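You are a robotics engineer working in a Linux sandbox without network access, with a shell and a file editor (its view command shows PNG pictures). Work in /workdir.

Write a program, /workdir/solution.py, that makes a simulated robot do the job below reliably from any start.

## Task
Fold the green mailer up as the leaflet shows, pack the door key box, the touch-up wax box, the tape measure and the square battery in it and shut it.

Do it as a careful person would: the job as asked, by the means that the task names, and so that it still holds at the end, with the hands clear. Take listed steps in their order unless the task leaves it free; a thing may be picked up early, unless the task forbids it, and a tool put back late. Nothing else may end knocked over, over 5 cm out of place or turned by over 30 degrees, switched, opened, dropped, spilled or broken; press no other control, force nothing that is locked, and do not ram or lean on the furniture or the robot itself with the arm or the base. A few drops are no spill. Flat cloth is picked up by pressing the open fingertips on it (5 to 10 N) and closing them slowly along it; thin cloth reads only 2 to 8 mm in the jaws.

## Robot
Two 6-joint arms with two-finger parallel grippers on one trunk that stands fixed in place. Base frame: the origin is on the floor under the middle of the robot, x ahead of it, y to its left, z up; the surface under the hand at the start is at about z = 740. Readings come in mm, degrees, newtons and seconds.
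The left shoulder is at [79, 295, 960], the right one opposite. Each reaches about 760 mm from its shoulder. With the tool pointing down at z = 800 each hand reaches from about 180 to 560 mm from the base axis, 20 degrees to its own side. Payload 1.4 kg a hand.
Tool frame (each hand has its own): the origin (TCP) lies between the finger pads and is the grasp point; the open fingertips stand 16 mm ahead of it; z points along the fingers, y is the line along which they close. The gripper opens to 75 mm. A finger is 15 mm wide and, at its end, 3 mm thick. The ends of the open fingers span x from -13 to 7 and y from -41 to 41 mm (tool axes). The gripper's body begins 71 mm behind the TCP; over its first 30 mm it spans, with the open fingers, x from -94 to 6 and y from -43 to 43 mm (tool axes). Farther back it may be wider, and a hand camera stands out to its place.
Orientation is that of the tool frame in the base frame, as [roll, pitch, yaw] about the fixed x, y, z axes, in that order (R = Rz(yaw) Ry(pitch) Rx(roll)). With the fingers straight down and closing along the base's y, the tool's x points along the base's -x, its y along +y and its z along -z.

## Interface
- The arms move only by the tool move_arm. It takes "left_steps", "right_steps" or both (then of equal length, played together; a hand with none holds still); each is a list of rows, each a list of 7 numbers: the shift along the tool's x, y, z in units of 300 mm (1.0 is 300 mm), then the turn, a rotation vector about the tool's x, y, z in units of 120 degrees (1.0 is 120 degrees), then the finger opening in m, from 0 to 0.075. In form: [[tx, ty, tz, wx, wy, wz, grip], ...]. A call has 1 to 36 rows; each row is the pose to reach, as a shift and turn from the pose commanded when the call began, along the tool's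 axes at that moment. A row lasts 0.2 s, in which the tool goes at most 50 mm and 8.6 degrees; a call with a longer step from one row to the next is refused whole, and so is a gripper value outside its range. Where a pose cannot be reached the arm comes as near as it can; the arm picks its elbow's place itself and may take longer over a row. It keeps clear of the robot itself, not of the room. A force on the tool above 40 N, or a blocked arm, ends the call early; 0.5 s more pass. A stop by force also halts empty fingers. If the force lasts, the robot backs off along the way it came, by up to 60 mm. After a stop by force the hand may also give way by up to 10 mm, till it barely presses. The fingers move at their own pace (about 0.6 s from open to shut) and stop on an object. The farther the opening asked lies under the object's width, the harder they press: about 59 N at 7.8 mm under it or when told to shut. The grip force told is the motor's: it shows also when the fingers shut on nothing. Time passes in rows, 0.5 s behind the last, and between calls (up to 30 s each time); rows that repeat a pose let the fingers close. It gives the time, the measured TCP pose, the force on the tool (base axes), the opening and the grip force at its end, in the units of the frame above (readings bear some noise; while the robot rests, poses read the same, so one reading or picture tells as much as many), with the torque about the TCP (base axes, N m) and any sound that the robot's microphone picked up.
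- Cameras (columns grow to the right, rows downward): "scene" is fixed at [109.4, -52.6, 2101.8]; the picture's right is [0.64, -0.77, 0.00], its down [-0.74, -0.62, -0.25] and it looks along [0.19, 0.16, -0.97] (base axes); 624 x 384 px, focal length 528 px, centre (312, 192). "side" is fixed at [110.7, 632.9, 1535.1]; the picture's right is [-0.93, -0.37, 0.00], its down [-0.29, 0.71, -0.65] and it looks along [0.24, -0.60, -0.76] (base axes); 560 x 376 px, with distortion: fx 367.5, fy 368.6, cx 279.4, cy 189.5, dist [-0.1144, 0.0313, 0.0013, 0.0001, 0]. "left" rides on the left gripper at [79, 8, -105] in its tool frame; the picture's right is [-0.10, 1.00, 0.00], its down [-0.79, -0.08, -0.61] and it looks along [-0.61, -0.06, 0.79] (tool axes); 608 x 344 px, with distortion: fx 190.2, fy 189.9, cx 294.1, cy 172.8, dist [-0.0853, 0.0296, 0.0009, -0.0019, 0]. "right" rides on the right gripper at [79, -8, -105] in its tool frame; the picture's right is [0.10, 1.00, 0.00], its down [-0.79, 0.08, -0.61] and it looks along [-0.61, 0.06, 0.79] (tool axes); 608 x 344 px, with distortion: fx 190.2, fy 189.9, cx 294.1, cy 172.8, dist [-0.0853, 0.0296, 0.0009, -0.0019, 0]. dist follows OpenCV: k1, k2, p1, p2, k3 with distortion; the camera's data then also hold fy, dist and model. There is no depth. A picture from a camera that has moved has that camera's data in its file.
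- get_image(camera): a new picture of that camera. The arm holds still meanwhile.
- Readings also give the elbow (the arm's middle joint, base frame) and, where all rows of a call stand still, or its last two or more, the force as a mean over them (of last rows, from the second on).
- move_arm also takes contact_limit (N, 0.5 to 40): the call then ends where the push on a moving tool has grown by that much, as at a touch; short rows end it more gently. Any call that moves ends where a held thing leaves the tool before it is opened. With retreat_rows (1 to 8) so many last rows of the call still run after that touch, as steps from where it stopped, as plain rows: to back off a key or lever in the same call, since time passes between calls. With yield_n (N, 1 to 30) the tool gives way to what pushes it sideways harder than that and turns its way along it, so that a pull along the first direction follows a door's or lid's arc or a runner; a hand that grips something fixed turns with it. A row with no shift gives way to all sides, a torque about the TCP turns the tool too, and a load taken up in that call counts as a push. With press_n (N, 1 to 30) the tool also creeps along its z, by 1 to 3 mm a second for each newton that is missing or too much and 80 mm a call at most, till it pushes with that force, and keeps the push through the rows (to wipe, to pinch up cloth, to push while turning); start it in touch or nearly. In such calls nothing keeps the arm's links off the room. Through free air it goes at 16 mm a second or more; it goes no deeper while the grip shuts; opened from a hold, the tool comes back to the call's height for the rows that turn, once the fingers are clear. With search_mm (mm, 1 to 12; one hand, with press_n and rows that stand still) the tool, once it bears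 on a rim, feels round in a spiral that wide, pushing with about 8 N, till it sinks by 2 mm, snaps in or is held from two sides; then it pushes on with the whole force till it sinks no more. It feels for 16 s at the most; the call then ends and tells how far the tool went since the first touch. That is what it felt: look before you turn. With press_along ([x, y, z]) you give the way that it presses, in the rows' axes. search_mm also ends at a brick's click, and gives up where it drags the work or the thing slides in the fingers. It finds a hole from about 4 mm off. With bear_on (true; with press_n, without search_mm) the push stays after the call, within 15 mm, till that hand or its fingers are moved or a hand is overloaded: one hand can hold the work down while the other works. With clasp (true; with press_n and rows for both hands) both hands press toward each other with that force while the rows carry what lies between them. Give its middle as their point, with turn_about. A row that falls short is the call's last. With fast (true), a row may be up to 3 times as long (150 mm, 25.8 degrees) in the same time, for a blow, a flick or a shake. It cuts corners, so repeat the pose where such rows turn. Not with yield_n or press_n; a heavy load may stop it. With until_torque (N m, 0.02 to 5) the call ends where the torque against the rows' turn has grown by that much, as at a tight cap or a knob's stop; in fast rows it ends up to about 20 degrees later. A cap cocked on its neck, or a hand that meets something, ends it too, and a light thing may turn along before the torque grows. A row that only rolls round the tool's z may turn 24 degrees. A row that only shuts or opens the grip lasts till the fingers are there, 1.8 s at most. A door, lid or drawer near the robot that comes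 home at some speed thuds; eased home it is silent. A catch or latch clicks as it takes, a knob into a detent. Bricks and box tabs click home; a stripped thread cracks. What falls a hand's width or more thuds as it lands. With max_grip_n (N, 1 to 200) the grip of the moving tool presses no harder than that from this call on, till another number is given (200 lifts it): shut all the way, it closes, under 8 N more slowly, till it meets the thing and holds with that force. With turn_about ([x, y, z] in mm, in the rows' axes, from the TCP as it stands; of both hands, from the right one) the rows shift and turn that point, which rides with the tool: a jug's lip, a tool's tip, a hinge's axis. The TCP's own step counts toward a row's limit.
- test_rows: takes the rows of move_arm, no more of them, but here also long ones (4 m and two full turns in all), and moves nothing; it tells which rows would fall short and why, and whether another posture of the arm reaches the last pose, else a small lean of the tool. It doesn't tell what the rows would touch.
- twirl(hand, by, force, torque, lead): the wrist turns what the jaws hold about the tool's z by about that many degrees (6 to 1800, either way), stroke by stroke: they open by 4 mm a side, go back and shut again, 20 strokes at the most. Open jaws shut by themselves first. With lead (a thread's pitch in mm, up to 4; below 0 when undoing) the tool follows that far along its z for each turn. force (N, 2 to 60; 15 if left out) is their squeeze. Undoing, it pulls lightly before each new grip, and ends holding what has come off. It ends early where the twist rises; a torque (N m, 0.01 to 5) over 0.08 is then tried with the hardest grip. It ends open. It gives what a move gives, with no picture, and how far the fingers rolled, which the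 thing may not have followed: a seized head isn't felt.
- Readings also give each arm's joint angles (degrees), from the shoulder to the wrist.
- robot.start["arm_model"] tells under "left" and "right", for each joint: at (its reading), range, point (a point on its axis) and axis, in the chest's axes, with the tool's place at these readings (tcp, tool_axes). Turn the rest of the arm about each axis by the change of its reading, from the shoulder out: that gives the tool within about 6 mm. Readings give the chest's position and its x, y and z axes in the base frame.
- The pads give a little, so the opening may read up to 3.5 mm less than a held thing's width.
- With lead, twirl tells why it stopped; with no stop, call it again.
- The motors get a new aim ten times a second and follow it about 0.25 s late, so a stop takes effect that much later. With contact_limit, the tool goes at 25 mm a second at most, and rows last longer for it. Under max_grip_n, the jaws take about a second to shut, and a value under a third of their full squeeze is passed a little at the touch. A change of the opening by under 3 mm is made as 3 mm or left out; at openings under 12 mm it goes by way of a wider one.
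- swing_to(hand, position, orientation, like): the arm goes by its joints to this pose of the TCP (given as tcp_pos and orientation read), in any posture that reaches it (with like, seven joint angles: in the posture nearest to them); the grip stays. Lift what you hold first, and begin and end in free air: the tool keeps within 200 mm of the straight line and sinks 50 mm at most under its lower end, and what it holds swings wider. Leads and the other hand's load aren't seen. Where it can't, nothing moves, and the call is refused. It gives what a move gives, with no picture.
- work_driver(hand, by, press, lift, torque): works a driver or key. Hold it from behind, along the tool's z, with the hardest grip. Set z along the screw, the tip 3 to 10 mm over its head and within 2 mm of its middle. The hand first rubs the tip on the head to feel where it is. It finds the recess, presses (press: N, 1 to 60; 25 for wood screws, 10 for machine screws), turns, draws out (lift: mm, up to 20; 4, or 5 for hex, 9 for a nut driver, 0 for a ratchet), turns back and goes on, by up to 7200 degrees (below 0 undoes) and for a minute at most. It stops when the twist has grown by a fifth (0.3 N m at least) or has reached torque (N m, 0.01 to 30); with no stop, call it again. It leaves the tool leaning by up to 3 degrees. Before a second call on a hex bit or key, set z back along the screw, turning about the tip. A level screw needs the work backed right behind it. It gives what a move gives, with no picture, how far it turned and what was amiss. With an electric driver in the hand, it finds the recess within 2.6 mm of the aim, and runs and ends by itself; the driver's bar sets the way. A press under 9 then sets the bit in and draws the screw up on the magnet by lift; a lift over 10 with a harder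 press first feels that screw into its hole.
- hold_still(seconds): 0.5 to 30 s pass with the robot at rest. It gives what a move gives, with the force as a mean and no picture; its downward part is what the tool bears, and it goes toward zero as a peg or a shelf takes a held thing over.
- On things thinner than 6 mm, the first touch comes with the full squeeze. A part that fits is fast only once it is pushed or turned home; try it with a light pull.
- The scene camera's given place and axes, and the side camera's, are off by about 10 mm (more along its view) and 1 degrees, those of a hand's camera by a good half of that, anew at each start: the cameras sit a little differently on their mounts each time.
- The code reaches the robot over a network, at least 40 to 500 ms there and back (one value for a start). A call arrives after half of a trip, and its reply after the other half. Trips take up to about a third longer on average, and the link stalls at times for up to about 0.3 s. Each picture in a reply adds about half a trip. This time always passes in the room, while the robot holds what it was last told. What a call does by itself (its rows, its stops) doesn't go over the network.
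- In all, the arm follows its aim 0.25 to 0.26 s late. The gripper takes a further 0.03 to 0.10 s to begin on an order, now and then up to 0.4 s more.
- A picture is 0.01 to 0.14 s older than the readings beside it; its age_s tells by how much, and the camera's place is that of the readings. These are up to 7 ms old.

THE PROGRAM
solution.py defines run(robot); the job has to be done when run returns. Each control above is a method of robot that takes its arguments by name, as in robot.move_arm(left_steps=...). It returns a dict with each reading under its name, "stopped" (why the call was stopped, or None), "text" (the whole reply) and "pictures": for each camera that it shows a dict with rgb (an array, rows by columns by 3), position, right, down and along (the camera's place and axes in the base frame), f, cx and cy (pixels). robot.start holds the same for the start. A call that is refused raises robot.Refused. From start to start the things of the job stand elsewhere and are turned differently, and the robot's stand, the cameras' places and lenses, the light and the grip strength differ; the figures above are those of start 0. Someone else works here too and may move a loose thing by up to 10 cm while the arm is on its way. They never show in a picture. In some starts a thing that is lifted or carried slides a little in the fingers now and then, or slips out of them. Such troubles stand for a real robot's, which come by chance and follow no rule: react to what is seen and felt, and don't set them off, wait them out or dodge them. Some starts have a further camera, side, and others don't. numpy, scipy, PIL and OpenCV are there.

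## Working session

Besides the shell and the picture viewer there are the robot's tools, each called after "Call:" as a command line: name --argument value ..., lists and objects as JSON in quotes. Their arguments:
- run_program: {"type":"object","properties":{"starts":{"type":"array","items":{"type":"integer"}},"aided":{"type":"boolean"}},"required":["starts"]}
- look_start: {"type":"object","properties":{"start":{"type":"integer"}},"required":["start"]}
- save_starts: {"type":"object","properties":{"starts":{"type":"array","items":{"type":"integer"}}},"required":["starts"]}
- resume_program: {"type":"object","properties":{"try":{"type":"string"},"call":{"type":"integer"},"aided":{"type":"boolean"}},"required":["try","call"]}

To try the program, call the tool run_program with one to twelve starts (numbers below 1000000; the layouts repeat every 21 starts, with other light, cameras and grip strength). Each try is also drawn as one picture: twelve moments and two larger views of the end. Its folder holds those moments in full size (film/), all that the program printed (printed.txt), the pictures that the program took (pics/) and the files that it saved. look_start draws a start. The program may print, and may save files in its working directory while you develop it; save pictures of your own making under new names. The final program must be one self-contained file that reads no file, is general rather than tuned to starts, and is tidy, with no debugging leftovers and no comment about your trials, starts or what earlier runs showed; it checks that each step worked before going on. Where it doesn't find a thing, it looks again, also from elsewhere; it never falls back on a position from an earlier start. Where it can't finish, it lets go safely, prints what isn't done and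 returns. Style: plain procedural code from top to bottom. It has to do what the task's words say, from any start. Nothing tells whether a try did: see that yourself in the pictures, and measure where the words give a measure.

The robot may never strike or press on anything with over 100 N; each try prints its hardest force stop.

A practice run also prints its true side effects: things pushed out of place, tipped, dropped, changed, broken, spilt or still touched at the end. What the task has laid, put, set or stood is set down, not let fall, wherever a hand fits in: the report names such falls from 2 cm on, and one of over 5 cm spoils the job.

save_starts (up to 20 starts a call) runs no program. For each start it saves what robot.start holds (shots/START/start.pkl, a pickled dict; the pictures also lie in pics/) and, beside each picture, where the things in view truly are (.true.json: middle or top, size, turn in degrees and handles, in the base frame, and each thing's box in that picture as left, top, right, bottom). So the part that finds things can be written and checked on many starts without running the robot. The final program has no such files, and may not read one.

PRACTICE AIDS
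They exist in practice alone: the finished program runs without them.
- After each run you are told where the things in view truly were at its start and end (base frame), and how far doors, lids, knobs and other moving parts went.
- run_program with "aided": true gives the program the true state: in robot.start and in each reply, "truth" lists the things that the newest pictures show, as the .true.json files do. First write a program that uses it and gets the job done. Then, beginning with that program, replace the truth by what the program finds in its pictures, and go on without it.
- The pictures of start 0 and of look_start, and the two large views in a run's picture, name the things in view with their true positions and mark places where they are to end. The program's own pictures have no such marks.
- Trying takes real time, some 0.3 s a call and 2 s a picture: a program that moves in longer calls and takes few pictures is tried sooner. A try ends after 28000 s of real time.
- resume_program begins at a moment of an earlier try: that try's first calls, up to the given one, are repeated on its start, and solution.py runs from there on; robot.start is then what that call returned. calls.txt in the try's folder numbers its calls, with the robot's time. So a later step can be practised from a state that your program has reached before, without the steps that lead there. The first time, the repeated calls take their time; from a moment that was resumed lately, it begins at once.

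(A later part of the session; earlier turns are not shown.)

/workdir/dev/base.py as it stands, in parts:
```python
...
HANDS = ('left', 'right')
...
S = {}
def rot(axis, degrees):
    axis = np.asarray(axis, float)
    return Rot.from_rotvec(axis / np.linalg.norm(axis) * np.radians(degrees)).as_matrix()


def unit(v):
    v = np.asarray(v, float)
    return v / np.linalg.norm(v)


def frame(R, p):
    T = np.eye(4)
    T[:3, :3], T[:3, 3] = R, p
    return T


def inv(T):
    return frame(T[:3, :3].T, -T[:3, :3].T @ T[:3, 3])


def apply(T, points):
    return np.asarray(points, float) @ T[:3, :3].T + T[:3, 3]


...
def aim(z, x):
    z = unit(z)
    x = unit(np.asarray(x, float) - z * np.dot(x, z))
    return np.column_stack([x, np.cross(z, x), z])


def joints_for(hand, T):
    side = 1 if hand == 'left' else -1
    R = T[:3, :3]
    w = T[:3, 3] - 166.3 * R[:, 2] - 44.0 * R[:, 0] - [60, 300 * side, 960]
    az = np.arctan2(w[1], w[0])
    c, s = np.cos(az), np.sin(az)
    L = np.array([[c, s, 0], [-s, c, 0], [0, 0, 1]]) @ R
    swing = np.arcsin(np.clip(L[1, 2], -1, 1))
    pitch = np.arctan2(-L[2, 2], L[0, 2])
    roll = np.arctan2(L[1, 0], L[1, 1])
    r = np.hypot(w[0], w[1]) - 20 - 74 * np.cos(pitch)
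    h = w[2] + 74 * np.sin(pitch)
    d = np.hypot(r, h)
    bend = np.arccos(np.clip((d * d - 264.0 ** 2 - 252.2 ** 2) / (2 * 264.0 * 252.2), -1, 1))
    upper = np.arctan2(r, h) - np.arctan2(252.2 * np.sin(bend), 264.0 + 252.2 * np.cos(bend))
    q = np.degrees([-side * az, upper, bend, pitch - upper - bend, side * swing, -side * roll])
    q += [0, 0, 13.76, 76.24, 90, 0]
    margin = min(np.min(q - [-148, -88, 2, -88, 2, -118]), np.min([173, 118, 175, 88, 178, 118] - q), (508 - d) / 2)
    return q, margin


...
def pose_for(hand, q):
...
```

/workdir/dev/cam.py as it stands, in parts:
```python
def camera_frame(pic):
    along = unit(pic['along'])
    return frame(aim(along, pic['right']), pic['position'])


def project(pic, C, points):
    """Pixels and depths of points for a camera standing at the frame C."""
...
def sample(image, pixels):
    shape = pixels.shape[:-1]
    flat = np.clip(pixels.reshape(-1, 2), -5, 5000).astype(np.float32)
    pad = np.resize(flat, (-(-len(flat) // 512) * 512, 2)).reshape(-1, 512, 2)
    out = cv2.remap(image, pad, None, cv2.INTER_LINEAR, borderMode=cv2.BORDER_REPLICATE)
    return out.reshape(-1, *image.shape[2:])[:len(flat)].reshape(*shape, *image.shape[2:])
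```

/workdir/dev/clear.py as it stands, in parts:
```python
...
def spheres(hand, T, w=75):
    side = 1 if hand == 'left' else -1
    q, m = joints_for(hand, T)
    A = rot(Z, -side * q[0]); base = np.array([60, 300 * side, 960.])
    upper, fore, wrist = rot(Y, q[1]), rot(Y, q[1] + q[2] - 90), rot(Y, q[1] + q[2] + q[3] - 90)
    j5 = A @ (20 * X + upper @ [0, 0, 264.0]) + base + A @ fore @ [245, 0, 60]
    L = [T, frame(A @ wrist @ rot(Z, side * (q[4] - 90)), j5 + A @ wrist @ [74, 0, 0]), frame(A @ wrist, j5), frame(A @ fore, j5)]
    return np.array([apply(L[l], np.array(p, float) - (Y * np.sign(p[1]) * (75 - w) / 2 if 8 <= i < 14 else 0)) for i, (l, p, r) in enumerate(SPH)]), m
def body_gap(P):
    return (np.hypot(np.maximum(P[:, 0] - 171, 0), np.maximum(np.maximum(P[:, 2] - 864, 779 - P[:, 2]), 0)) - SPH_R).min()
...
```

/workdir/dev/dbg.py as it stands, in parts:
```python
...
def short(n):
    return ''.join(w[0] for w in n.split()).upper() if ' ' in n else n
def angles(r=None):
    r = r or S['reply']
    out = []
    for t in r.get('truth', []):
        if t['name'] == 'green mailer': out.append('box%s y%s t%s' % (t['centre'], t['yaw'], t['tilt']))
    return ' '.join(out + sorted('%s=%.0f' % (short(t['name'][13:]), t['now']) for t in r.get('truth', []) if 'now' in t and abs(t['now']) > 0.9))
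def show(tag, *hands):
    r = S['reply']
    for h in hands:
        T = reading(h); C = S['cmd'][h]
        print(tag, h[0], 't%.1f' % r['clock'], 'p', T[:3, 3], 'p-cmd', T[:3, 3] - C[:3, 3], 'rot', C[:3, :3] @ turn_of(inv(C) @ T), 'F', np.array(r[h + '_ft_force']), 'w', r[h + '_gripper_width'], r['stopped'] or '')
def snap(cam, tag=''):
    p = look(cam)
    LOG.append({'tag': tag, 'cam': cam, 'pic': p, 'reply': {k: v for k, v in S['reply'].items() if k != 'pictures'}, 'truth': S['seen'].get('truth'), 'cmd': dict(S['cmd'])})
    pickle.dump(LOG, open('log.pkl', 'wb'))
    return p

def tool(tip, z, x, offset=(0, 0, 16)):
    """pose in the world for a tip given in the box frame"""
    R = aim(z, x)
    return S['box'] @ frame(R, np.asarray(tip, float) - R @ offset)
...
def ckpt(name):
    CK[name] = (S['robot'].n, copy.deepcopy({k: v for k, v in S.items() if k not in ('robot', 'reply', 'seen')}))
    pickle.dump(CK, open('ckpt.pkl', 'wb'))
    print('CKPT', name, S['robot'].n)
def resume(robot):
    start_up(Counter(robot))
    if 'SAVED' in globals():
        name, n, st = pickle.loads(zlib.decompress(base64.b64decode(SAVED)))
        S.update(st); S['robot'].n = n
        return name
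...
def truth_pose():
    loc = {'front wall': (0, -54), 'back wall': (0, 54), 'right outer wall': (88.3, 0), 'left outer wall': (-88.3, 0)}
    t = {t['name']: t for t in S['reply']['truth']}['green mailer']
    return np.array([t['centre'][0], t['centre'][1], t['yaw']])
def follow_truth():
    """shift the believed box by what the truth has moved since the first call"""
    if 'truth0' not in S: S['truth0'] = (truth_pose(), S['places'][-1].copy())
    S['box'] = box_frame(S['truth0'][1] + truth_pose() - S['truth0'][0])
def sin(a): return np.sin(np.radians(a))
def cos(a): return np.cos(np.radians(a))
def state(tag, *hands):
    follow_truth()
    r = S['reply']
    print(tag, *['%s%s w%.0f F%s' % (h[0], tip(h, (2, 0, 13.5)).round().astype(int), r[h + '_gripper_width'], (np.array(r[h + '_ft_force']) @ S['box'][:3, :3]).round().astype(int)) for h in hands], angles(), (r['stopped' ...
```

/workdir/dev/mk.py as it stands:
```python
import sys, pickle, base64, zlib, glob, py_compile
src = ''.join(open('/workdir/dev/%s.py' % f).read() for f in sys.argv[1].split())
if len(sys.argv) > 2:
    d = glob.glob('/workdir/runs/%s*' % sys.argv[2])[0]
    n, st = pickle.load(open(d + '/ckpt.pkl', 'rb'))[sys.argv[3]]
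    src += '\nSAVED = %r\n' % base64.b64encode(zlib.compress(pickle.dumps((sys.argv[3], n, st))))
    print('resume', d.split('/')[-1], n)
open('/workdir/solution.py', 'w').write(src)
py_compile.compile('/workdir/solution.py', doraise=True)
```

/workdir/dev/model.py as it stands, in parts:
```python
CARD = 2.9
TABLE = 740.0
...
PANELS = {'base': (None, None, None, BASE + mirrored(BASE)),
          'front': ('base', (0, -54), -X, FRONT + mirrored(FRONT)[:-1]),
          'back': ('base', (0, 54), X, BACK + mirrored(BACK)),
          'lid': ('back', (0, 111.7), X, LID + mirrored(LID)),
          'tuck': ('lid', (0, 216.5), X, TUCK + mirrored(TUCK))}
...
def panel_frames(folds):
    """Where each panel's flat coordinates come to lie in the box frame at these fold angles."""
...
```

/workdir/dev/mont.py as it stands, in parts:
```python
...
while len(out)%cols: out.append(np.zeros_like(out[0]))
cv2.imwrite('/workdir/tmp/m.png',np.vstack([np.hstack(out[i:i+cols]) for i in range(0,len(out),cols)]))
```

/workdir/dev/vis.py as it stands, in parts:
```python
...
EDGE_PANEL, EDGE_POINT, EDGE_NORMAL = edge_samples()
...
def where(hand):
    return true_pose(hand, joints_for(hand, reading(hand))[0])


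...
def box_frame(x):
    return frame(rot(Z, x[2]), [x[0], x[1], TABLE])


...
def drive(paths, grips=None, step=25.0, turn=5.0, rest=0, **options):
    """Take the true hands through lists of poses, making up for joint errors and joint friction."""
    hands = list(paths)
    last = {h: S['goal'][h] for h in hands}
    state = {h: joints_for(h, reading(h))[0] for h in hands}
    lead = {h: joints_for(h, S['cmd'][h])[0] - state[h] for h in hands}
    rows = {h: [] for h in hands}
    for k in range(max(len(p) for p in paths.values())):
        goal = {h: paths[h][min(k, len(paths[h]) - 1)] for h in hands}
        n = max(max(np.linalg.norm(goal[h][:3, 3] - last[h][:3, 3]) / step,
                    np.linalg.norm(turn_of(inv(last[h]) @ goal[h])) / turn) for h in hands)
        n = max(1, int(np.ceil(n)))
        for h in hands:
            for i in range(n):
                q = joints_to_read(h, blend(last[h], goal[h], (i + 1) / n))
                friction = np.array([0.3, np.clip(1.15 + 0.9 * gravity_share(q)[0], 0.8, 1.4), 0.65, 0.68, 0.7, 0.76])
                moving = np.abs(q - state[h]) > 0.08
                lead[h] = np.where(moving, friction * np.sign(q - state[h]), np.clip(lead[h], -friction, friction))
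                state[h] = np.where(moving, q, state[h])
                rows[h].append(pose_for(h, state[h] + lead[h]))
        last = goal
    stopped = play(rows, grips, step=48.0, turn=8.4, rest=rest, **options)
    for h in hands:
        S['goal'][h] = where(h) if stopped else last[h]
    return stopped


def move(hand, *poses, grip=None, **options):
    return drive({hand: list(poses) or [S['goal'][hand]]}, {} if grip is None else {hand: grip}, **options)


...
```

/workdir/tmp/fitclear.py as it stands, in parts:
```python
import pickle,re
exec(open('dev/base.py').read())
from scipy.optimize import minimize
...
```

Call:
run_program --starts '[11]' --aided true

```text
start 11: the program ran to its end; ended at 281 s after 88 calls; force stops 0; side effects: welcome box front is still touched; picture: runs/020_start11/film.png
truly, at the start (base frame, mm): green mailer middle [469.0, 137.0, 741.0], turned 179.0 degrees; door key box middle [395.0, 387.0, 748.0], turned 0.0 degrees; green mailer inside top [469.0, 133.0, 743.0], turned 179.0 degrees; touch-up wax box middle [521.0, 399.0, 748.0], turned 165.0 degrees; tape measure middle [532.0, -152.0, 748.0], turned 99.0 degrees; square battery middle [340.0, -327.0, 748.0], turned -6.0 degrees; green mailer right front ear middle [362.0, 221.0, 741.0], turned to -0.0 degrees (shut 90.0, open 0.0); green mailer right inner wall middle [287.0, 140.0, 741.0], turned to 0.0 degrees (shut 90.0, open 0.0); green mailer right wall top middle [319.0, 140.0, 741.0], turned to 0.0 degrees (shut 90.0, open 0.0); green mailer right outer wall middle [351.0, 139.0, 741.0], turned to 0.0 degrees (shut 90.0, open 0.0); green mailer front wall middle [471.0, 219.0, 741.0], turned to -0.0 degrees (shut 90.0, open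 0.0); green mailer right back ear middle [358.0, 57.0, 741.0], turned to 0.0 degrees (shut 90.0, open 0.0); green mailer back wall middle [467.0, 53.0, 741.0], turned to 0.0 degrees (shut 90.0, open 0.0); green mailer left front ear middle [579.0, 216.0, 741.0], turned to -0.0 degrees (shut 90.0, open 0.0); green mailer right lid wing middle [367.0, -26.0, 742.0], turned to -0.0 degrees (shut 90.0, open 0.0); green mailer left outer wall middle [586.0, 134.0, 741.0], turned to -0.0 degrees (shut 90.0, open 0.0)
truly, at the end (base frame, mm): green mailer middle [399.0, -42.0, 770.0], turned 171.0 degrees; door key box middle [395.0, 387.0, 748.0], turned 0.0 degrees; green mailer inside top [399.0, -45.0, 772.0], turned 171.0 degrees; touch-up wax box middle [521.0, 399.0, 748.0], turned 165.0 degrees; tape measure middle [554.0, -236.0, 748.0], turned 103.0 degrees; square battery middle [340.0, -327.0, 748.0], turned -6.0 degrees; green mailer front wall middle [412.0, 34.0, 774.0], turned to 43.6 degrees (shut 90.0, open 0.0); green mailer right front ear middle [305.0, 51.0, 774.0], turned to -0.4 degrees (shut 90.0, open 0.0); green mailer tuck flap middle [361.0, -276.0, 817.0], turned to 0.1 degrees (shut 90.0, open 0.0); green mailer left front ear middle [519.0, 16.0, 772.0], turned to -0.0 degrees (shut 90.0, open 0.0); green mailer right outer wall middle [284.0, -23.0, 771.0], turned to -0.2 degrees (shut 90.0, open 0.0); green mailer left outer wall middle [515.0, -61.0, 769.0], turned to -0.2 degrees (shut 90.0, open 0.0); green mailer right wall top middle [252.0, -18.0, 771.0], turned to -0.0 degrees (shut 90.0, open 0.0); green mailer right lid wing middle [277.0, -186.0, 804.0], turned to 1.3 degrees (shut 90.0, open 0.0); green mailer lid middle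 [374.0, -201.0, 802.0], turned to -0.7 degrees (shut 90.0, open 0.0); green mailer back wall middle [386.0, -122.0, 787.0], turned to -0.7 degrees (shut 90.0, open 0.0)
truly, parts that move: green mailer right front ear turns from 90 (shut) to 0 (open) degrees: -0 at the start, -0.4 to -0 on the way, -0.4 at the end; green mailer right inner wall turns from 90 (shut) to 0 (open) degrees: 0 at the start, 0 to 0 on the way, -0 at the end; green mailer right wall top turns from 90 (shut) to 0 (open) degrees: 0 at the start, 0 to 0 on the way, -0 at the end; green mailer right outer wall turns from 90 (shut) to 0 (open) degrees: 0 at the start, -0.2 to 1.5 on the way, -0.2 at the end; green mailer front wall turns from 90 (shut) to 0 (open) degrees: -0 at the start, -0 to 123.3 on the way, 43.6 at the end; green mailer right back ear turns from 90 (shut) to 0 (open) degrees: 0 at the start, 0 to 1.5 on the way, 1.3 at the end; green mailer back wall turns from 90 (shut) to 0 (open) degrees: 0 at the start, -0.8 to 1.5 on the way, -0.7 at the end; green mailer left front ear turns from 90 (shut) to 0 (open) degrees: -0 at the start, -0 to -0 on the way, -0 at the end
.0, 742.0] y178.0 t0 FW=8  
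off l[ 38 -86  41] w75 F[-7  4 -2] box[470.0, 144.0, 742.0] y179.0 t0 FW=8  
CKPT up 36
low l[  43 -114   18] w30 F[-1 -2  2] box[470.0, 144.0, 742.0] y179.0 t0 FW=8  
under l[ 42 -96  18] w30 F[-6 -6 -3] box[470.0, 134.0, 742.0] y180.0 t0 FW=8  
grip l[ 43 -96  24] w2 F[-6 -5 -2] box[469.0, 119.0, 742.0] y-180.0 t1 FW=25  
at 60 l[ 42 -83  38] w2 F[-4 -2  2] box[466.0, 94.0, 741.0] y180.0 t0 FW=53  
open l[ 43 -96  21] w40 F[5 3 5] box[466.0, 74.0, 742.0] y-180.0 t0 FW=26  
later box[466.0, 74.0, 742.0] y-180.0 t0 FW=26  
again l[ 38 -88  22] w40 F[ 0 -3  5] box[466.0, 74.0, 742.0] y-180.0 t0 FW=26  
at 90 l[ 39 -56  32] w2 F[ 8 -3  2] box[461.0, 64.0, 741.0] y179.0 t0 FW=87  
open l[ 40 -75  22] w40 F[0 0 3] box[458.0, 61.0, 742.0] y179.0 t0 FW=44  
later box[458.0, 61.0, 742.0] y179.0 t0 FW=44  
again l[ 42 -74  21] w40 F[0 1 3] box[458.0, 61.0, 742.0] y179.0 t0 FW=44  
at 90 l[ 43 -55  30] w2 F[ 7 -4  2] box[457.0, 56.0, 742.0] y178.0 t1 FW=87  
open l[ 41 -73  22] w40 F[-1  1  1] box[456.0, 55.0, 742.0] y177.0 t0 FW=48  
later box[456.0, 55.0, 742.0] y177.0 t0 FW=48  
again l[ 42 -72  22] w40 F[7 0 2] box[456.0, 55.0, 742.0] y177.0 t0 FW=48  
at 120 l[ 44 -41  27] w2 F[ 9 -7  3] box[455.0, 49.0, 742.0] y176.0 t0 FW=118  
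open l[ 41 -63  28] w40 F[-5  0 -1] box[453.0, 49.0, 742.0] y175.0 t0 FW=62  
later box[453.0, 49.0, 742.0] y175.0 t0 FW=62  
again l[ 41 -68  26] w40 F[0 1 2] box[453.0, 49.0, 742.0] y175.0 t0 FW=62  
at 140 l[ 41 -42  26] w2 F[ 8 -6  3] box[451.0, 45.0, 742.0] y175.0 t0 FW=120   SHORT joint 4 at its end; short by 3.0 mm and 4.0 degrees
open l[ 43 -66  28] w40 F[-8  2 -2] box[475.0, 27.0, 742.0] y175.0 t0 FW=62  
later box[475.0, 27.0, 742.0] y175.0 t0 FW=62  
again l[ 13 -55  28] w40 F[9 1 2] box[475.0, 27.0, 742.0] y175.0 t0 FW=62  
at 140 l[ 16 -45  28] w2 F[0 0 3] box[427.0, 38.0, 746.0] y174.0 t2 BW=2 FW=117 RBE=2 ROW=1  
open l[ 17 -65  29] w40 F[-7 -1 -3] box[425.0, 25.0, 742.0] y174.0 t0 FW=60 RBE=1  
later box[425.0, 25.0, 742.0] y174.0 t0 FW=60 RBE=1  
again l[ 16 -56  30] w40 F[2 2 3] box[425.0, 25.0, 742.0] y174.0 t0 FW=60 RBE=1  
at 155 l[ 18 -40  28] w2 F[-2  0  2] box[393.0, 34.0, 743.0] y174.0 t1 FW=123 RBE=1 ROW=1   SHORT joint 4 at its end; short by 10.0 mm and 6.0 degrees
open l[ 18 -69  35] w40 F[-6  1 -3] box[405.0, 0.0, 742.0] y173.0 t0 FW=60 RBE=1  
later box[405.0, 0.0, 742.0] y173.0 t0 FW=60 RBE=1  
again l[ 10 -61  40] w40 F[4 1 3] box[407.0, -15.0, 742.0] y172.0 t0 FW=61 RBE=1
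```

```bash
cd /workdir
cat dev/loc.py; python3 - <<'EOF'
import json,cv2,numpy as np
for f in 'base cam model'.split(): exec(open('/workdir/dev/%s.py'%f).read())
tiles=[]
for s in range(21):
    m=json.load(open('/workdir/shots/%d/pics/000_side.json'%s)); im=cv2.imread('/workdir/shots/%d/pics/000_side.png'%s)
    m2=json.load(open('/workdir/shots/%d/pics/000_scene.json'%s)); im2=cv2.imread('/workdir/shots/%d/pics/000_scene.png'%s)
    xs,ys=np.meshgrid(np.arange(900,80,-3.),np.arange(560,-560,-3.),indexing='ij')
    P=np.stack([xs,ys,0*xs+740],-1)
    t=sample(im2,project(m2,camera_frame(m2),P)[0]).astype(float); t=(255*np.clip(t/np.percentile(t,92),0,1)**0.6).astype(np.uint8).copy()
    for x in range(200,900,100): cv2.line(t,(0,(900-x)//3),(374,(900-x)//3),(0,255,255) if x==400 else (255,120,0),1)
    cv2.putText(t,str(s),(5,20),0,.7,(0,0,255),2); tiles.append(t)
tiles=[tiles[i] for i in (0,1,3,8,20,6,2,5,7,11,15,18,9,19,17)]
cv2.imwrite('/workdir/tmp/m.png',np.vstack([np.hstack(tiles[i:i+5]) for i in range(0,15,5)]))
EOF
```

```text
import sys, json, pickle, glob
def loadpic(path):
    p = json.load(open(path + '.json')); p['rgb'] = cv2.imread(path + '.png')[..., ::-1].copy()
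    return p
def rectify(pic, C, B, k=2.0, ur=(-230, 230), vr=(-130, 290), z=3.0):
    u, v = np.meshgrid(np.arange(ur[0], ur[1], 1 / k), np.arange(vr[1], vr[0], -1 / k))
    px, d = project(pic, C, apply(B, np.stack([u, v, u * 0 + z], -1)))
    return sample(pic['rgb'], px)
```

View /workdir/tmp/m.png

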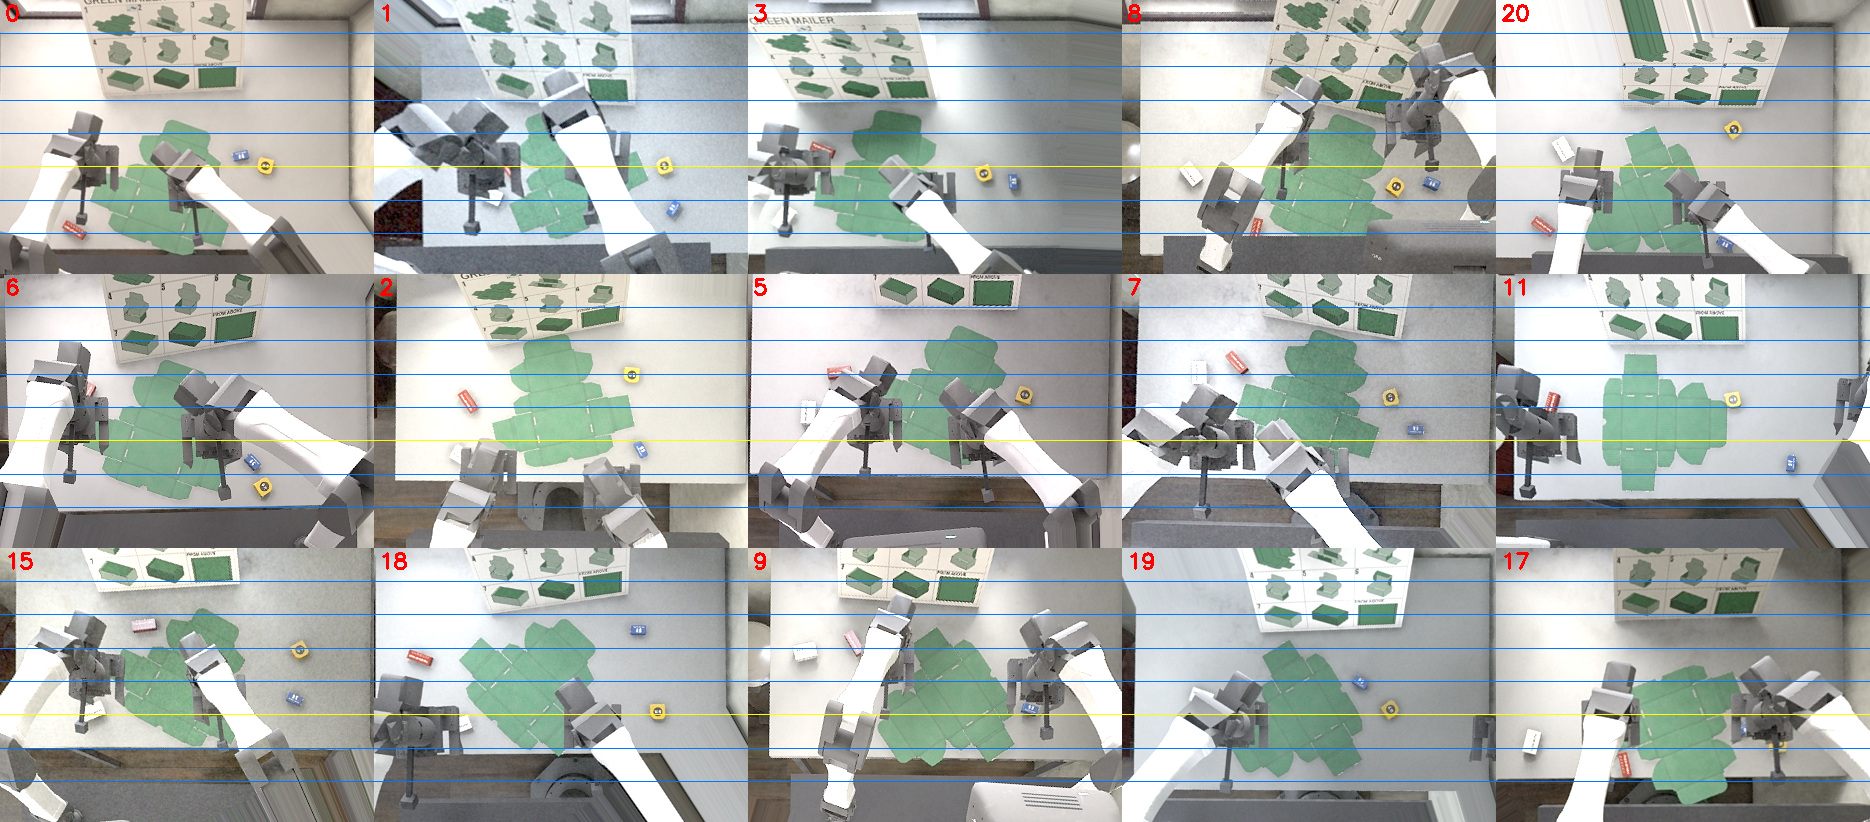

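```bash
cd /workdir; cat > dev/view.py <<'EOF'

def grid(lo, hi, d=6):
    ax = [np.linspace(a, b, max(2, int((b - a) / d) + 1)) for a, b in zip(lo, hi)]
    P = np.stack(np.meshgrid(*ax, indexing='ij'), -1).reshape(-1, 3)
    return P[((P == lo) | (P == hi)).any(1)]
def finger_points():
    out = []
    for z in np.arange(13.5, -70, -3):
        x0 = np.interp(-z, [-13.5, 0, 30, 45, 52], [-3, -16, -35, -60, -88]); t = np.interp(-z, [-13.5, 14, 50], [3, 7, 21])
        out += [(x, y, z) for x in np.linspace(x0, 8, int((8 - x0) / 4) + 2) for y in (0, t * (1 if x > -40 else 0.6))]
    return np.array(out)
FP = finger_points(); BODY = grid([-94, -43, -101], [7, 43, -71]); CAMP = np.vstack([grid([68, -16, -132], [102, 16, -100]), grid([0, -8, -124], [70, 8, -108])])
BALL = np.random.default_rng(0).normal(size=(60, 3)); BALL /= np.linalg.norm(BALL, axis=1)[:, None]
def hand_parts(h, T, w):
    P, m = spheres(h, T, w)
    d = {'f+': apply(T, FP + [0, w / 2, 0]), 'f-': apply(T, (FP + [0, w / 2, 0]) * [1, -1, 1]), 'body': apply(T, BODY), 'cam': apply(T, CAMP)}
    for i in [3] + list(range(14, len(SPH))): d['w%d' % i] = P[i] + BALL * SPH_R[i]
    return d
def panel_gap(P, F, shape):
    q = apply(inv(F), P); A = np.array(shape, float); Bb = np.roll(A, -1, 0); E = Bb - A
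    t = np.clip(((q[:, None, :2] - A) * E).sum(2) / np.maximum((E * E).sum(1), 1e-9), 0, 1)
    d = np.linalg.norm(q[:, None, :2] - A - t[..., None] * E, axis=2).min(1)
    cross = ((A[:, 1] > q[:, None, 1]) != (Bb[:, 1] > q[:, None, 1])) & (q[:, None, 0] < A[:, 0] + (q[:, None, 1] - A[:, 1]) * E[:, 0] / np.where(E[:, 1] == 0, 1e-9, E[:, 1]))
    d[cross.sum(1) % 2 == 1] = 0
    return np.hypot(d, np.maximum(np.abs(q[:, 2] - CARD / 2) - CARD / 2, 0)).min()
from scipy.spatial import cKDTree
def check(tag, folds, box=None, near=10, **hands):
    box = S['box'] if box is None else box
    F = panel_frames(folds); out = []; parts = {}
    for h, (T, w) in hands.items():
        P, m = spheres(h, T, w); parts[h] = d = hand_parts(h, T, w)
        out.append('%s m%.0f slab%.0f' % (h[0].upper(), m, body_gap(P)))
        for k, P in d.items():
            g = {n: panel_gap(P, box @ F[n], PANELS[n][3]) for n in PANELS}; g['table'] = P[:, 2].min() - TABLE
            out += ['%s~%s %.0f' % (k, short(n), x) for n, x in g.items() if x < near]
    if len(parts) == 2:
        t = cKDTree(np.vstack(list(parts['left'].values())))
        g, k = min((t.query(P)[0].min(), k) for k, P in parts['right'].items())
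        out.append('pair %.0f(%s)' % (g, k))
    print(tag, '|', ', '.join(out))
    SHOTS.append((tag, F, box, parts))
SHOTS = []
def render(views=((-1, -0.15, 0.35), (0.01, 0, 1)), pick=None, cols=6, size=300, scale=0.55):
    tiles = []
    for tag, F, box, parts in (SHOTS if pick is None else [SHOTS[i] for i in pick]):
        for v in views:
            R = aim(-unit(v), np.cross(-unit(v), Z) if abs(v[2]) < 0.9 else -Y); c = box[:3, 3] + 90 * Z
            im = np.full((size, size, 3), 255, np.uint8); items = []
            for n in PANELS: items.append((apply(box @ F[n], [(*p, 1.5) for p in PANELS[n][3]]), (90, 190, 90), False))
            for h, d in parts.items():
                for k, P in d.items(): items.append((P, (220, 140, 90) if h == 'left' else (90, 120, 230), True))
            for P, col, hull in sorted(items, key=lambda i: -((i[0] - c) @ R)[:, 2].mean()):
                px = np.round(((P - c) @ R)[:, :2] * scale + size / 2).astype(np.int32)
                px = cv2.convexHull(px) if hull else px
                o = im.copy(); cv2.fillPoly(o, [px], col); im = cv2.addWeighted(o, .6, im, .4, 0); cv2.polylines(im, [px], True, (40, 40, 40), 1, cv2.LINE_AA)
            cv2.putText(im, tag, (3, 14), 0, .45, (0, 0, 0)); tiles.append(im)
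    tiles += [0 * tiles[0]] * (-len(tiles) % cols)
    cv2.imwrite('/workdir/tmp/m.png', np.vstack([np.hstack(tiles[i:i + cols]) for i in range(0, len(tiles), cols)]))
EOF
cat > dev/pre.py <<'EOF'
for f in 'base cam model vis dbg clear view'.split(): exec(open('/workdir/dev/%s.py'%f).read())
EOF
cat > tmp/p1.py <<'EOF'
exec(open('/workdir/dev/pre.py').read())
def side_pose(u, v, z, lean, off=(0,0,13.5)):
    return tool([u, v, z], [0, sin(lean), -cos(lean)], [1, 0, 0], off)   # lean>0: points to +v
for xc,yc in ((345,60),(400,60),(400,20)):
    S['box']=box_frame([xc,yc,180]); print('----',xc,yc); SHOTS.clear()
    check('pinch',{'front':25},left=(side_pose(-25,-75,14,-20),60),near=0)
    check('under',{'front':8},left=(side_pose(-25,-92,20,60),40),near=0)
    check('120',{'front':120},left=(side_pose(-25,-54+13,23,-30),3),near=0)
    check('165',{'front':165},left=(side_pose(-25,3,16,10),40),near=3)
    check('lift0',{'front':75},left=(side_pose(-25,-60,24,15),3),right=(side_pose(-25,92,3,-45),0),near=6)
    B=S['box']
    for a in (40,80):
        M=frame(np.eye(3),[0,54,0])@frame(rot(X,-a),[0,0,0])@frame(np.eye(3),[0,-54,0]); f=90-a*0.85
        S['box']=B@M; L=side_pose(-25,-54-24*cos(f),24*sin(f),90-f); S['box']=B
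        check('lift%d'%a,{'front':f,'back':a},box=B@M,left=(L,3),right=(side_pose(-25,92,3,-45),0),near=6)
    for a,l in ((40,60),(60,60),(90,50),(120,30),(158,10)):
        R=side_pose(-25,54+42*cos(a)+4*sin(a),1.5+42*sin(a)-4*cos(a),-l)
        check('back%d'%a,{'front':60,'back':a},**({'left':(side_pose(-25,-54-24*cos(60),24*sin(60),30),3)} if a<130 else {}),right=(R,0),near=6)
render(views=((-1,0,0.15),),cols=6)
EOF
python3 tmp/p1.py
```

```text
---- 345 60
pinch | L m33 slab102
under | L m28 slab101
120 | L m15 slab102
165 | L m52 slab103, f+~front 0
lift0 | L m57 slab104, f+~front 0, f-~front 0, R m47 slab101, f+~back 0, f+~table 3, f-~back 0, f-~table 1, pair 147(f+)
lift40 | L m26 slab137, f+~front 1, f-~front 0, R m47 slab101, f+~back 0, f+~table 3, f-~back 0, f-~table 1, pair 125(body)
lift80 | L m3 slab161, f+~front 1, f-~front 0, R m47 slab101, f+~back 1, f+~table 3, f-~back 0, f-~table 1, pair 73(w15)
back40 | L m59 slab101, f+~front 1, f-~front 0, R m33 slab101, f+~back 0, f+~lid 0, f+~LW 1, f-~back 3, f-~lid 5, body~lid 0, body~tuck 3, body~LW 0, w3~lid 3, w3~tuck 0, pair 149(f+)
back60 | L m59 slab101, f+~front 1, f-~front 0, R m33 slab101, f+~back 0, f+~lid 5, f-~back 3, pair 140(f+)
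back90 | L m59 slab101, f+~front 1, f-~front 0, R m44 slab101, f+~back 1, f-~back 3, pair 120(f+)
back120 | L m59 slab101, f+~front 1, f-~front 0, R m62 slab104, f+~back 1, f-~back 3, pair 98(f+)
back158 | R m31 slab104, f+~back 2, f-~back 3
---- 400 60
pinch | L m23 slab156
under | L m28 slab156
120 | L m2 slab156
165 | L m35 slab157, f+~front 0
lift0 | L m48 slab158, f+~front 0, f-~front 0, R m46 slab156, f+~back 0, f+~table 3, f-~back 0, f-~table 1, pair 147(f+)
lift40 | L m18 slab182, f+~front 1, f-~front 0, R m46 slab156, f+~back 0, f+~table 3, f-~back 0, f-~table 1, pair 125(body)
lift80 | L m-13 slab201, f+~front 1, f-~front 0, R m46 slab156, f+~back 1, f+~table 3, f-~back 0, f-~table 1, pair 78(w15)
back40 | L m56 slab156, f+~front 1, f-~front 0, R m32 slab156, f+~back 0, f+~lid 0, f+~LW 1, f-~back 3, f-~lid 5, body~lid 0, body~tuck 3, body~LW 0, w3~lid 3, w3~tuck 0, pair 149(f+)
back60 | L m56 slab156, f+~front 1, f-~front 0, R m32 slab156, f+~back 0, f+~lid 5, f-~back 3, pair 140(f+)
back90 | L m56 slab156, f+~front 1, f-~front 0, R m43 slab156, f+~back 1, f-~back 3, pair 120(f+)
back120 | L m56 slab156, f+~front 1, f-~front 0, R m37 slab158, f+~back 1, f-~back 3, pair 98(f+)
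back158 | R m9 slab158, f+~back 2, f-~back 3
---- 400 20
pinch | L m12 slab156
under | L m28 slab156
120 | L m-11 slab156
165 | L m26 slab157, f+~front 0
lift0 | L m44 slab158, f+~front 0, f-~front 0, R m45 slab156, f+~back 0, f+~table 3, f-~back 0, f-~table 1, pair 147(f+)
lift40 | L m8 slab182, f+~front 1, f-~front 0, R m45 slab156, f+~back 0, f+~table 3, f-~back 0, f-~table 1, pair 125(body)
lift80 | L m-24 slab201, f+~front 1, f-~front 0, R m45 slab156, f+~back 1, f+~table 3, f-~back 0, f-~table 1, pair 85(body)
back40 | L m56 slab156, f+~front 1, f-~front 0, R m30 slab156, f+~back 0, f+~lid 0, f+~LW 1, f-~back 3, f-~lid 5, body~lid 0, body~tuck 3, body~LW 0, w3~lid 3, w3~tuck 0, pair 149(f+)
back60 | L m56 slab156, f+~front 1, f-~front 0, R m30 slab156, f+~back 0, f+~lid 5, f-~back 3, pair 140(f+)
back90 | L m56 slab156, f+~front 1, f-~front 0, R m41 slab156, f+~back 1, f-~back 3, pair 120(f+)
back120 | L m56 slab156, f+~front 1, f-~front 0, R m45 slab158, f+~back 1, f-~back 3, pair 98(f+)
back158 | R m21 slab158, f+~back 2, f-~back 3
```

View /workdir/tmp/m.png

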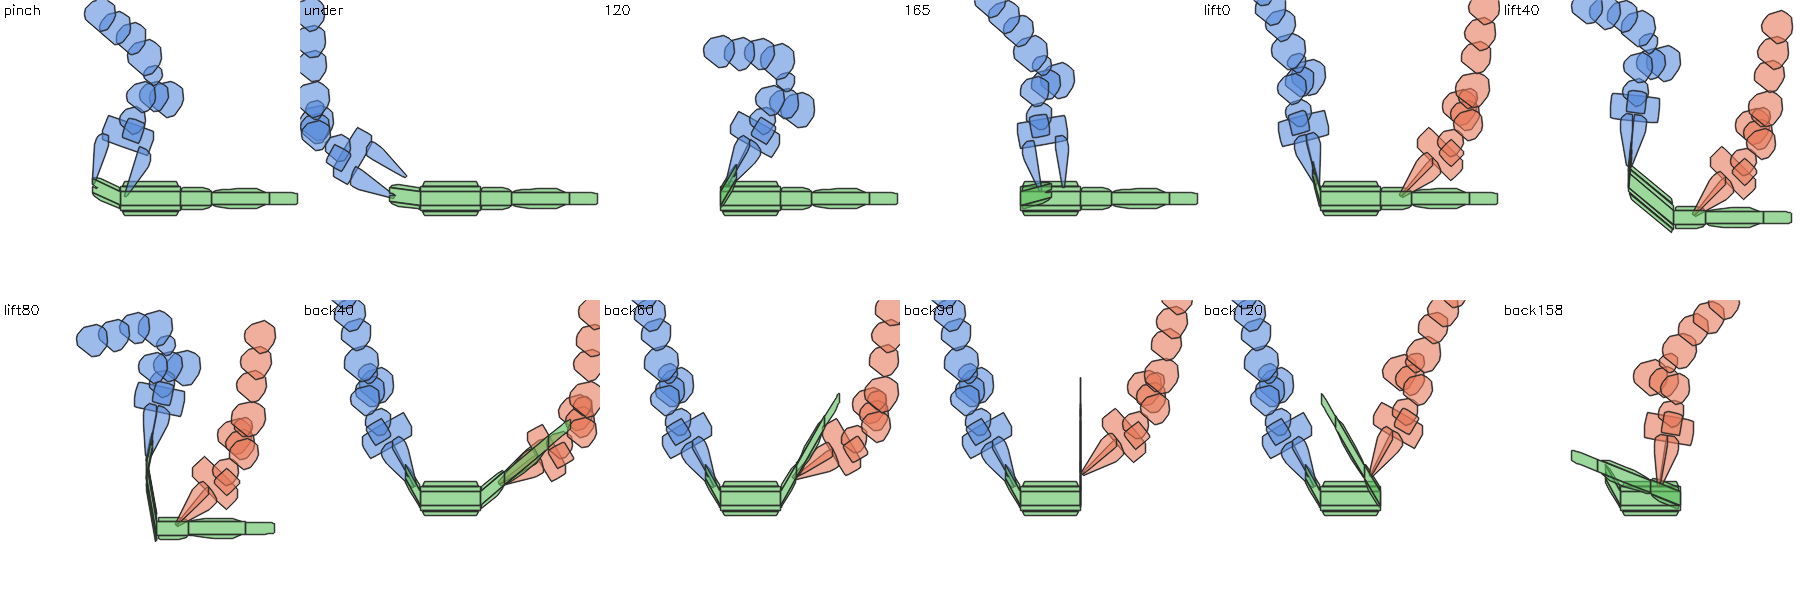

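```bash
cd /workdir; python3 - <<'EOF'
s=open('dev/vis.py').read()
s=s.replace("rows[h].append(pose_for(h, state[h] + lead[h]))","rows[h].append(pose_for(h, np.clip(state[h] + lead[h], LOWEST + 1, HIGHEST - 1)))")
s=s.replace("""    for h in hands:
        S['goal'][h] = where(h) if stopped else last[h]
""","""    S['goal'].update({h: where(h) for h in HANDS} if stopped else last)
""")
open('dev/vis.py','w').write(s)
s=open('dev/base.py').read()
s=s.replace("S = {}\n","LOWEST, HIGHEST = np.array([-148, -88, 2, -88, 2, -118]), np.array([173, 118, 175, 88, 178, 118])\nS = {}\n")
s=s.replace("np.min(q - [-148, -88, 2, -88, 2, -118]), np.min([173, 118, 175, 88, 178, 118] - q)","np.min(q - LOWEST), np.min(HIGHEST - q)")
s=s.replace("def unit(v):","""def sin(degrees):
    return np.sin(np.radians(degrees))


def cos(degrees):
    return np.cos(np.radians(degrees))


def unit(v):""")
open('dev/base.py','w').write(s)
s=open('dev/dbg.py').read()
s=s.replace("def sin(a): return np.sin(np.radians(a))\ndef cos(a): return np.cos(np.radians(a))\n","")
s=s.replace("    S['box'] = box_frame(S['truth0'][1] + truth_pose() - S['truth0'][0])","    return box_frame(S['truth0'][1] + truth_pose() - S['truth0'][0])\ndef locate(*a, **k):\n    S['box'] = follow_truth()")
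s=s.replace("def state(tag, *hands):\n    follow_truth()\n","def state(tag, *hands):\n")
s=s.replace("out.append('box%s y%s t%s' % (t['centre'], t['yaw'], t['tilt']))","out.append('box(%d,%d,%d;%d,%d)' % (*(np.array(t['centre']) - [0, 0, 741]), t['yaw'], t['tilt']))")
open('dev/dbg.py','w').write(s)
EOF
cat > dev/act.py <<'EOF'


def other(hand):
    return HANDS[1 - HANDS.index(hand)]


def side_of(hand):
    return 1 if hand == 'left' else -1


def width(hand):
    return S['reply'][hand + '_gripper_width']


def pose(point, z, x, jaw=(0, 0, 0), box=None):
    """The hand's pose with a fingertip at this point of the box frame; jaw leads from the middle of the tips to that tip."""
    R = aim(z, x)
    offset = [2, np.sign(R[:, 1] @ jaw) * np.linalg.norm(jaw), 13.5]
    return (S['box'] if box is None else box) @ frame(R, np.asarray(point, float) - R @ offset)


def shifted(T, by):
    return frame(T[:3, :3], T[:3, 3] + by)


def upright(hand, point, lean=15):
    return pose(point, [0, -side_of(hand) * sin(lean), -cos(lean)], -X, box=np.eye(4))


def rest_pose(hand):
    return upright(hand, [320, 300 * side_of(hand), 880], 0)


def wrapped(degrees):
    return (degrees + 180) % 360 - 180


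def place_of(box):
    return np.array([box[0, 3], box[1, 3], np.degrees(np.arctan2(box[1, 0], box[0, 0]))])


def drag_blank(goal, limit):
    """Slide the flat blank toward the goal under one fingertip of each hand, by 50 degrees at most."""
    start = place_of(S['box'])
    turn = wrapped(goal[2] - start[2])
    share = min(1.0, 50 / max(abs(turn), 1))
    boxes = []
    for s in np.linspace(0, share, 7):
        box = box_frame(start + s * np.r_[goal[:2] - start[:2], turn])
        box[0, 3] -= max(0, apply(box, EDGE_POINT)[:, 0].max() - limit)
        boxes.append(box)
    boxes[0] = S['box']
    spots = np.array([(u, v, CARD) for u in range(-180, 181, 20) for v in range(-90, 251, 20)], float)
    inside = [any(cv2.pointPolygonTest(np.array(p[3], np.float32), (u, v), False) >= 0 for p in PANELS.values()) for u, v, _ in spots]
    spots = spots[inside & (np.linalg.norm(spots[:, None] - EDGE_POINT, axis=2).min(1) > 14)]
    tracks = np.stack([apply(box, spots) for box in boxes], 1)
    paths = {}
    for h in HANDS:
        liked = [np.clip(limit - 240, 330, 400), tracks[:, :, 1].mean() + 110 * side_of(h)]
        track = tracks[np.argmin((((tracks[:, :, :2] - liked) * [1, 1.3]) ** 2).sum(2).max(1))]
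        paths[h] = [upright(h, p) for p in track]
    drive({h: [shifted(paths[h][0], 70 * Z), shifted(paths[h][0], 25 * Z)] for h in HANDS}, {h: 0 for h in HANDS})
    drive({h: [shifted(T, -14 * Z) for T in paths[h]] for h in HANDS}, step=7)
    drive({h: [shifted(paths[h][-1], 15 * Z)] for h in HANDS}, step=5)
    drive({h: [shifted(paths[h][-1], 70 * Z)] for h in HANDS})
    S['box'] = boxes[-1]


def across(v, z, lean, jaw=0.0, x=20):
    """A pose for the blank lying crosswise: x mm beyond its middle, the fingers leaning toward the lid."""
    near = -np.sign(S['box'][0, 0])
    return pose([-near * x, v, z], [0, sin(lean), -cos(lean)], near * X, jaw * Y)


def on_front(angle, radius=30, z=-4):
    return across(-54 - radius * cos(angle), CARD / 2 + z + radius * sin(angle), 90 - angle)


def lift_front_edge(hand):
    """Pinch the front wall between its edge and the base and roll the hand, so that the edge stays raised."""
    move(hand, across(-42, 60, 2.5, 37.5, 28), across(-42, 25, 2.5, 37.5, 28), grip=75, max_grip_n=200)
    move(hand, across(-42, -38, 2.5, 37.5, 28), step=6, rest=1); state('press', hand)
    move(hand, grip=0, max_grip_n=12, rest=3); state('shut', hand)
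    if width(hand) < 45:
        return
    jaw = width(hand) / 2
    move(hand, across(-42, -38, -22, jaw, 28), turn=3, rest=15); state('rolled', hand)
    move(hand, across(-42, -10, -22, jaw, 28), step=8)
    move(hand, grip=75, rest=1)
    move(hand, across(-42, 30, -22, 37.5, 28), step=10, max_grip_n=200); state('off', hand)


def fold_long_walls(hand):
    back = other(hand)
    move(hand, across(-90, 70, 10), across(-150, 40, 60, -17), across(-130, 15, 60, -17), grip=34)
    move(hand, across(-122, 2, 60, -17), across(-92, 2, 60, -17), step=5, rest=1); state('under', hand)
    move(hand, on_front(30, 38, 0), grip=0, rest=3); state('grip', hand)
    move(hand, *[on_front(a, 36) for a in range(35, 116, 10)], rest=2); state('115', hand)
    drive({hand: [on_front(a, 36, 0) for a in range(105, 30, -10)], back: [across(310, 60, -30, 0)] * 4 + [across(310, 30, -60, 0)]}, {back: 0}, rest=1); state('tilt', hand, back)
    snap(back)
    move(back, across(250, 8, -60), step=10); state('under lid', back)
    move(hand, *[on_front(a, 36) for a in range(45, 116, 10)], rest=1); state('115', hand)
    ckpt('w4')
    tip = lambda a, lean: across(-54 - 36 * cos(a) - 3 * sin(a), 36 * sin(a) - 3 * cos(a), lean, -20)
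    move(hand, tip(115, -15), grip=40, step=8); state('opened', hand)
    move(hand, tip(130, 0), tip(150, 15), across(-15, -5, 30, -20), across(-15, -32, 35, -20), step=6, turn=3, rest=1); state('flat', hand)
    snap(back)
    for r, a, lean in ((196, 15, 60), (180, 30, 60), (150, 45, 60), (110, 60, 60), (70, 72, 60), (45, 85, 55), (45, 105, 45), (45, 125, 30)):
        move(back, across(54 + r * cos(a), 1.5 + r * sin(a), -lean), step=12); state('r%d a%d' % (r, a), back)
    snap('side')
    move(hand, across(-15, 10, 35, -20), across(-60, 55, 45, -20), across(-170, 110, 45, -20), step=15); state('left', hand)
    move(back, across(14, 22, -20), across(5, 2, -10), step=6, turn=3, rest=3); state('pressed', back)
    snap('side')
    move(back, across(14, 25, -20), across(45, 45, -35), across(110, 55, -45), step=10); state('done', back)
    snap('side')
EOF
cat > dev/e7.py <<'EOF'

def run(robot):
    at = resume(robot)
    if at == 'cal':
        locate()
        for i in range(3):
            drag_blank(np.array([375, 60, 180]), 680); state('dragged'); locate()
            if np.abs(wrapped(place_of(S['box']) - [375, 60, 180])).max() < 8: break
        drive({h: [rest_pose(h)] for h in HANDS})
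        ckpt('placed')
    snap('left')
    lift_front_edge('left')
    locate()
    ckpt('lifted')
    fold_long_walls('left')
    ckpt('walls')
EOF
python3 dev/mk.py "base cam model vis dbg act e7" 020 cal
```

```text
resume 020_start11 19
```

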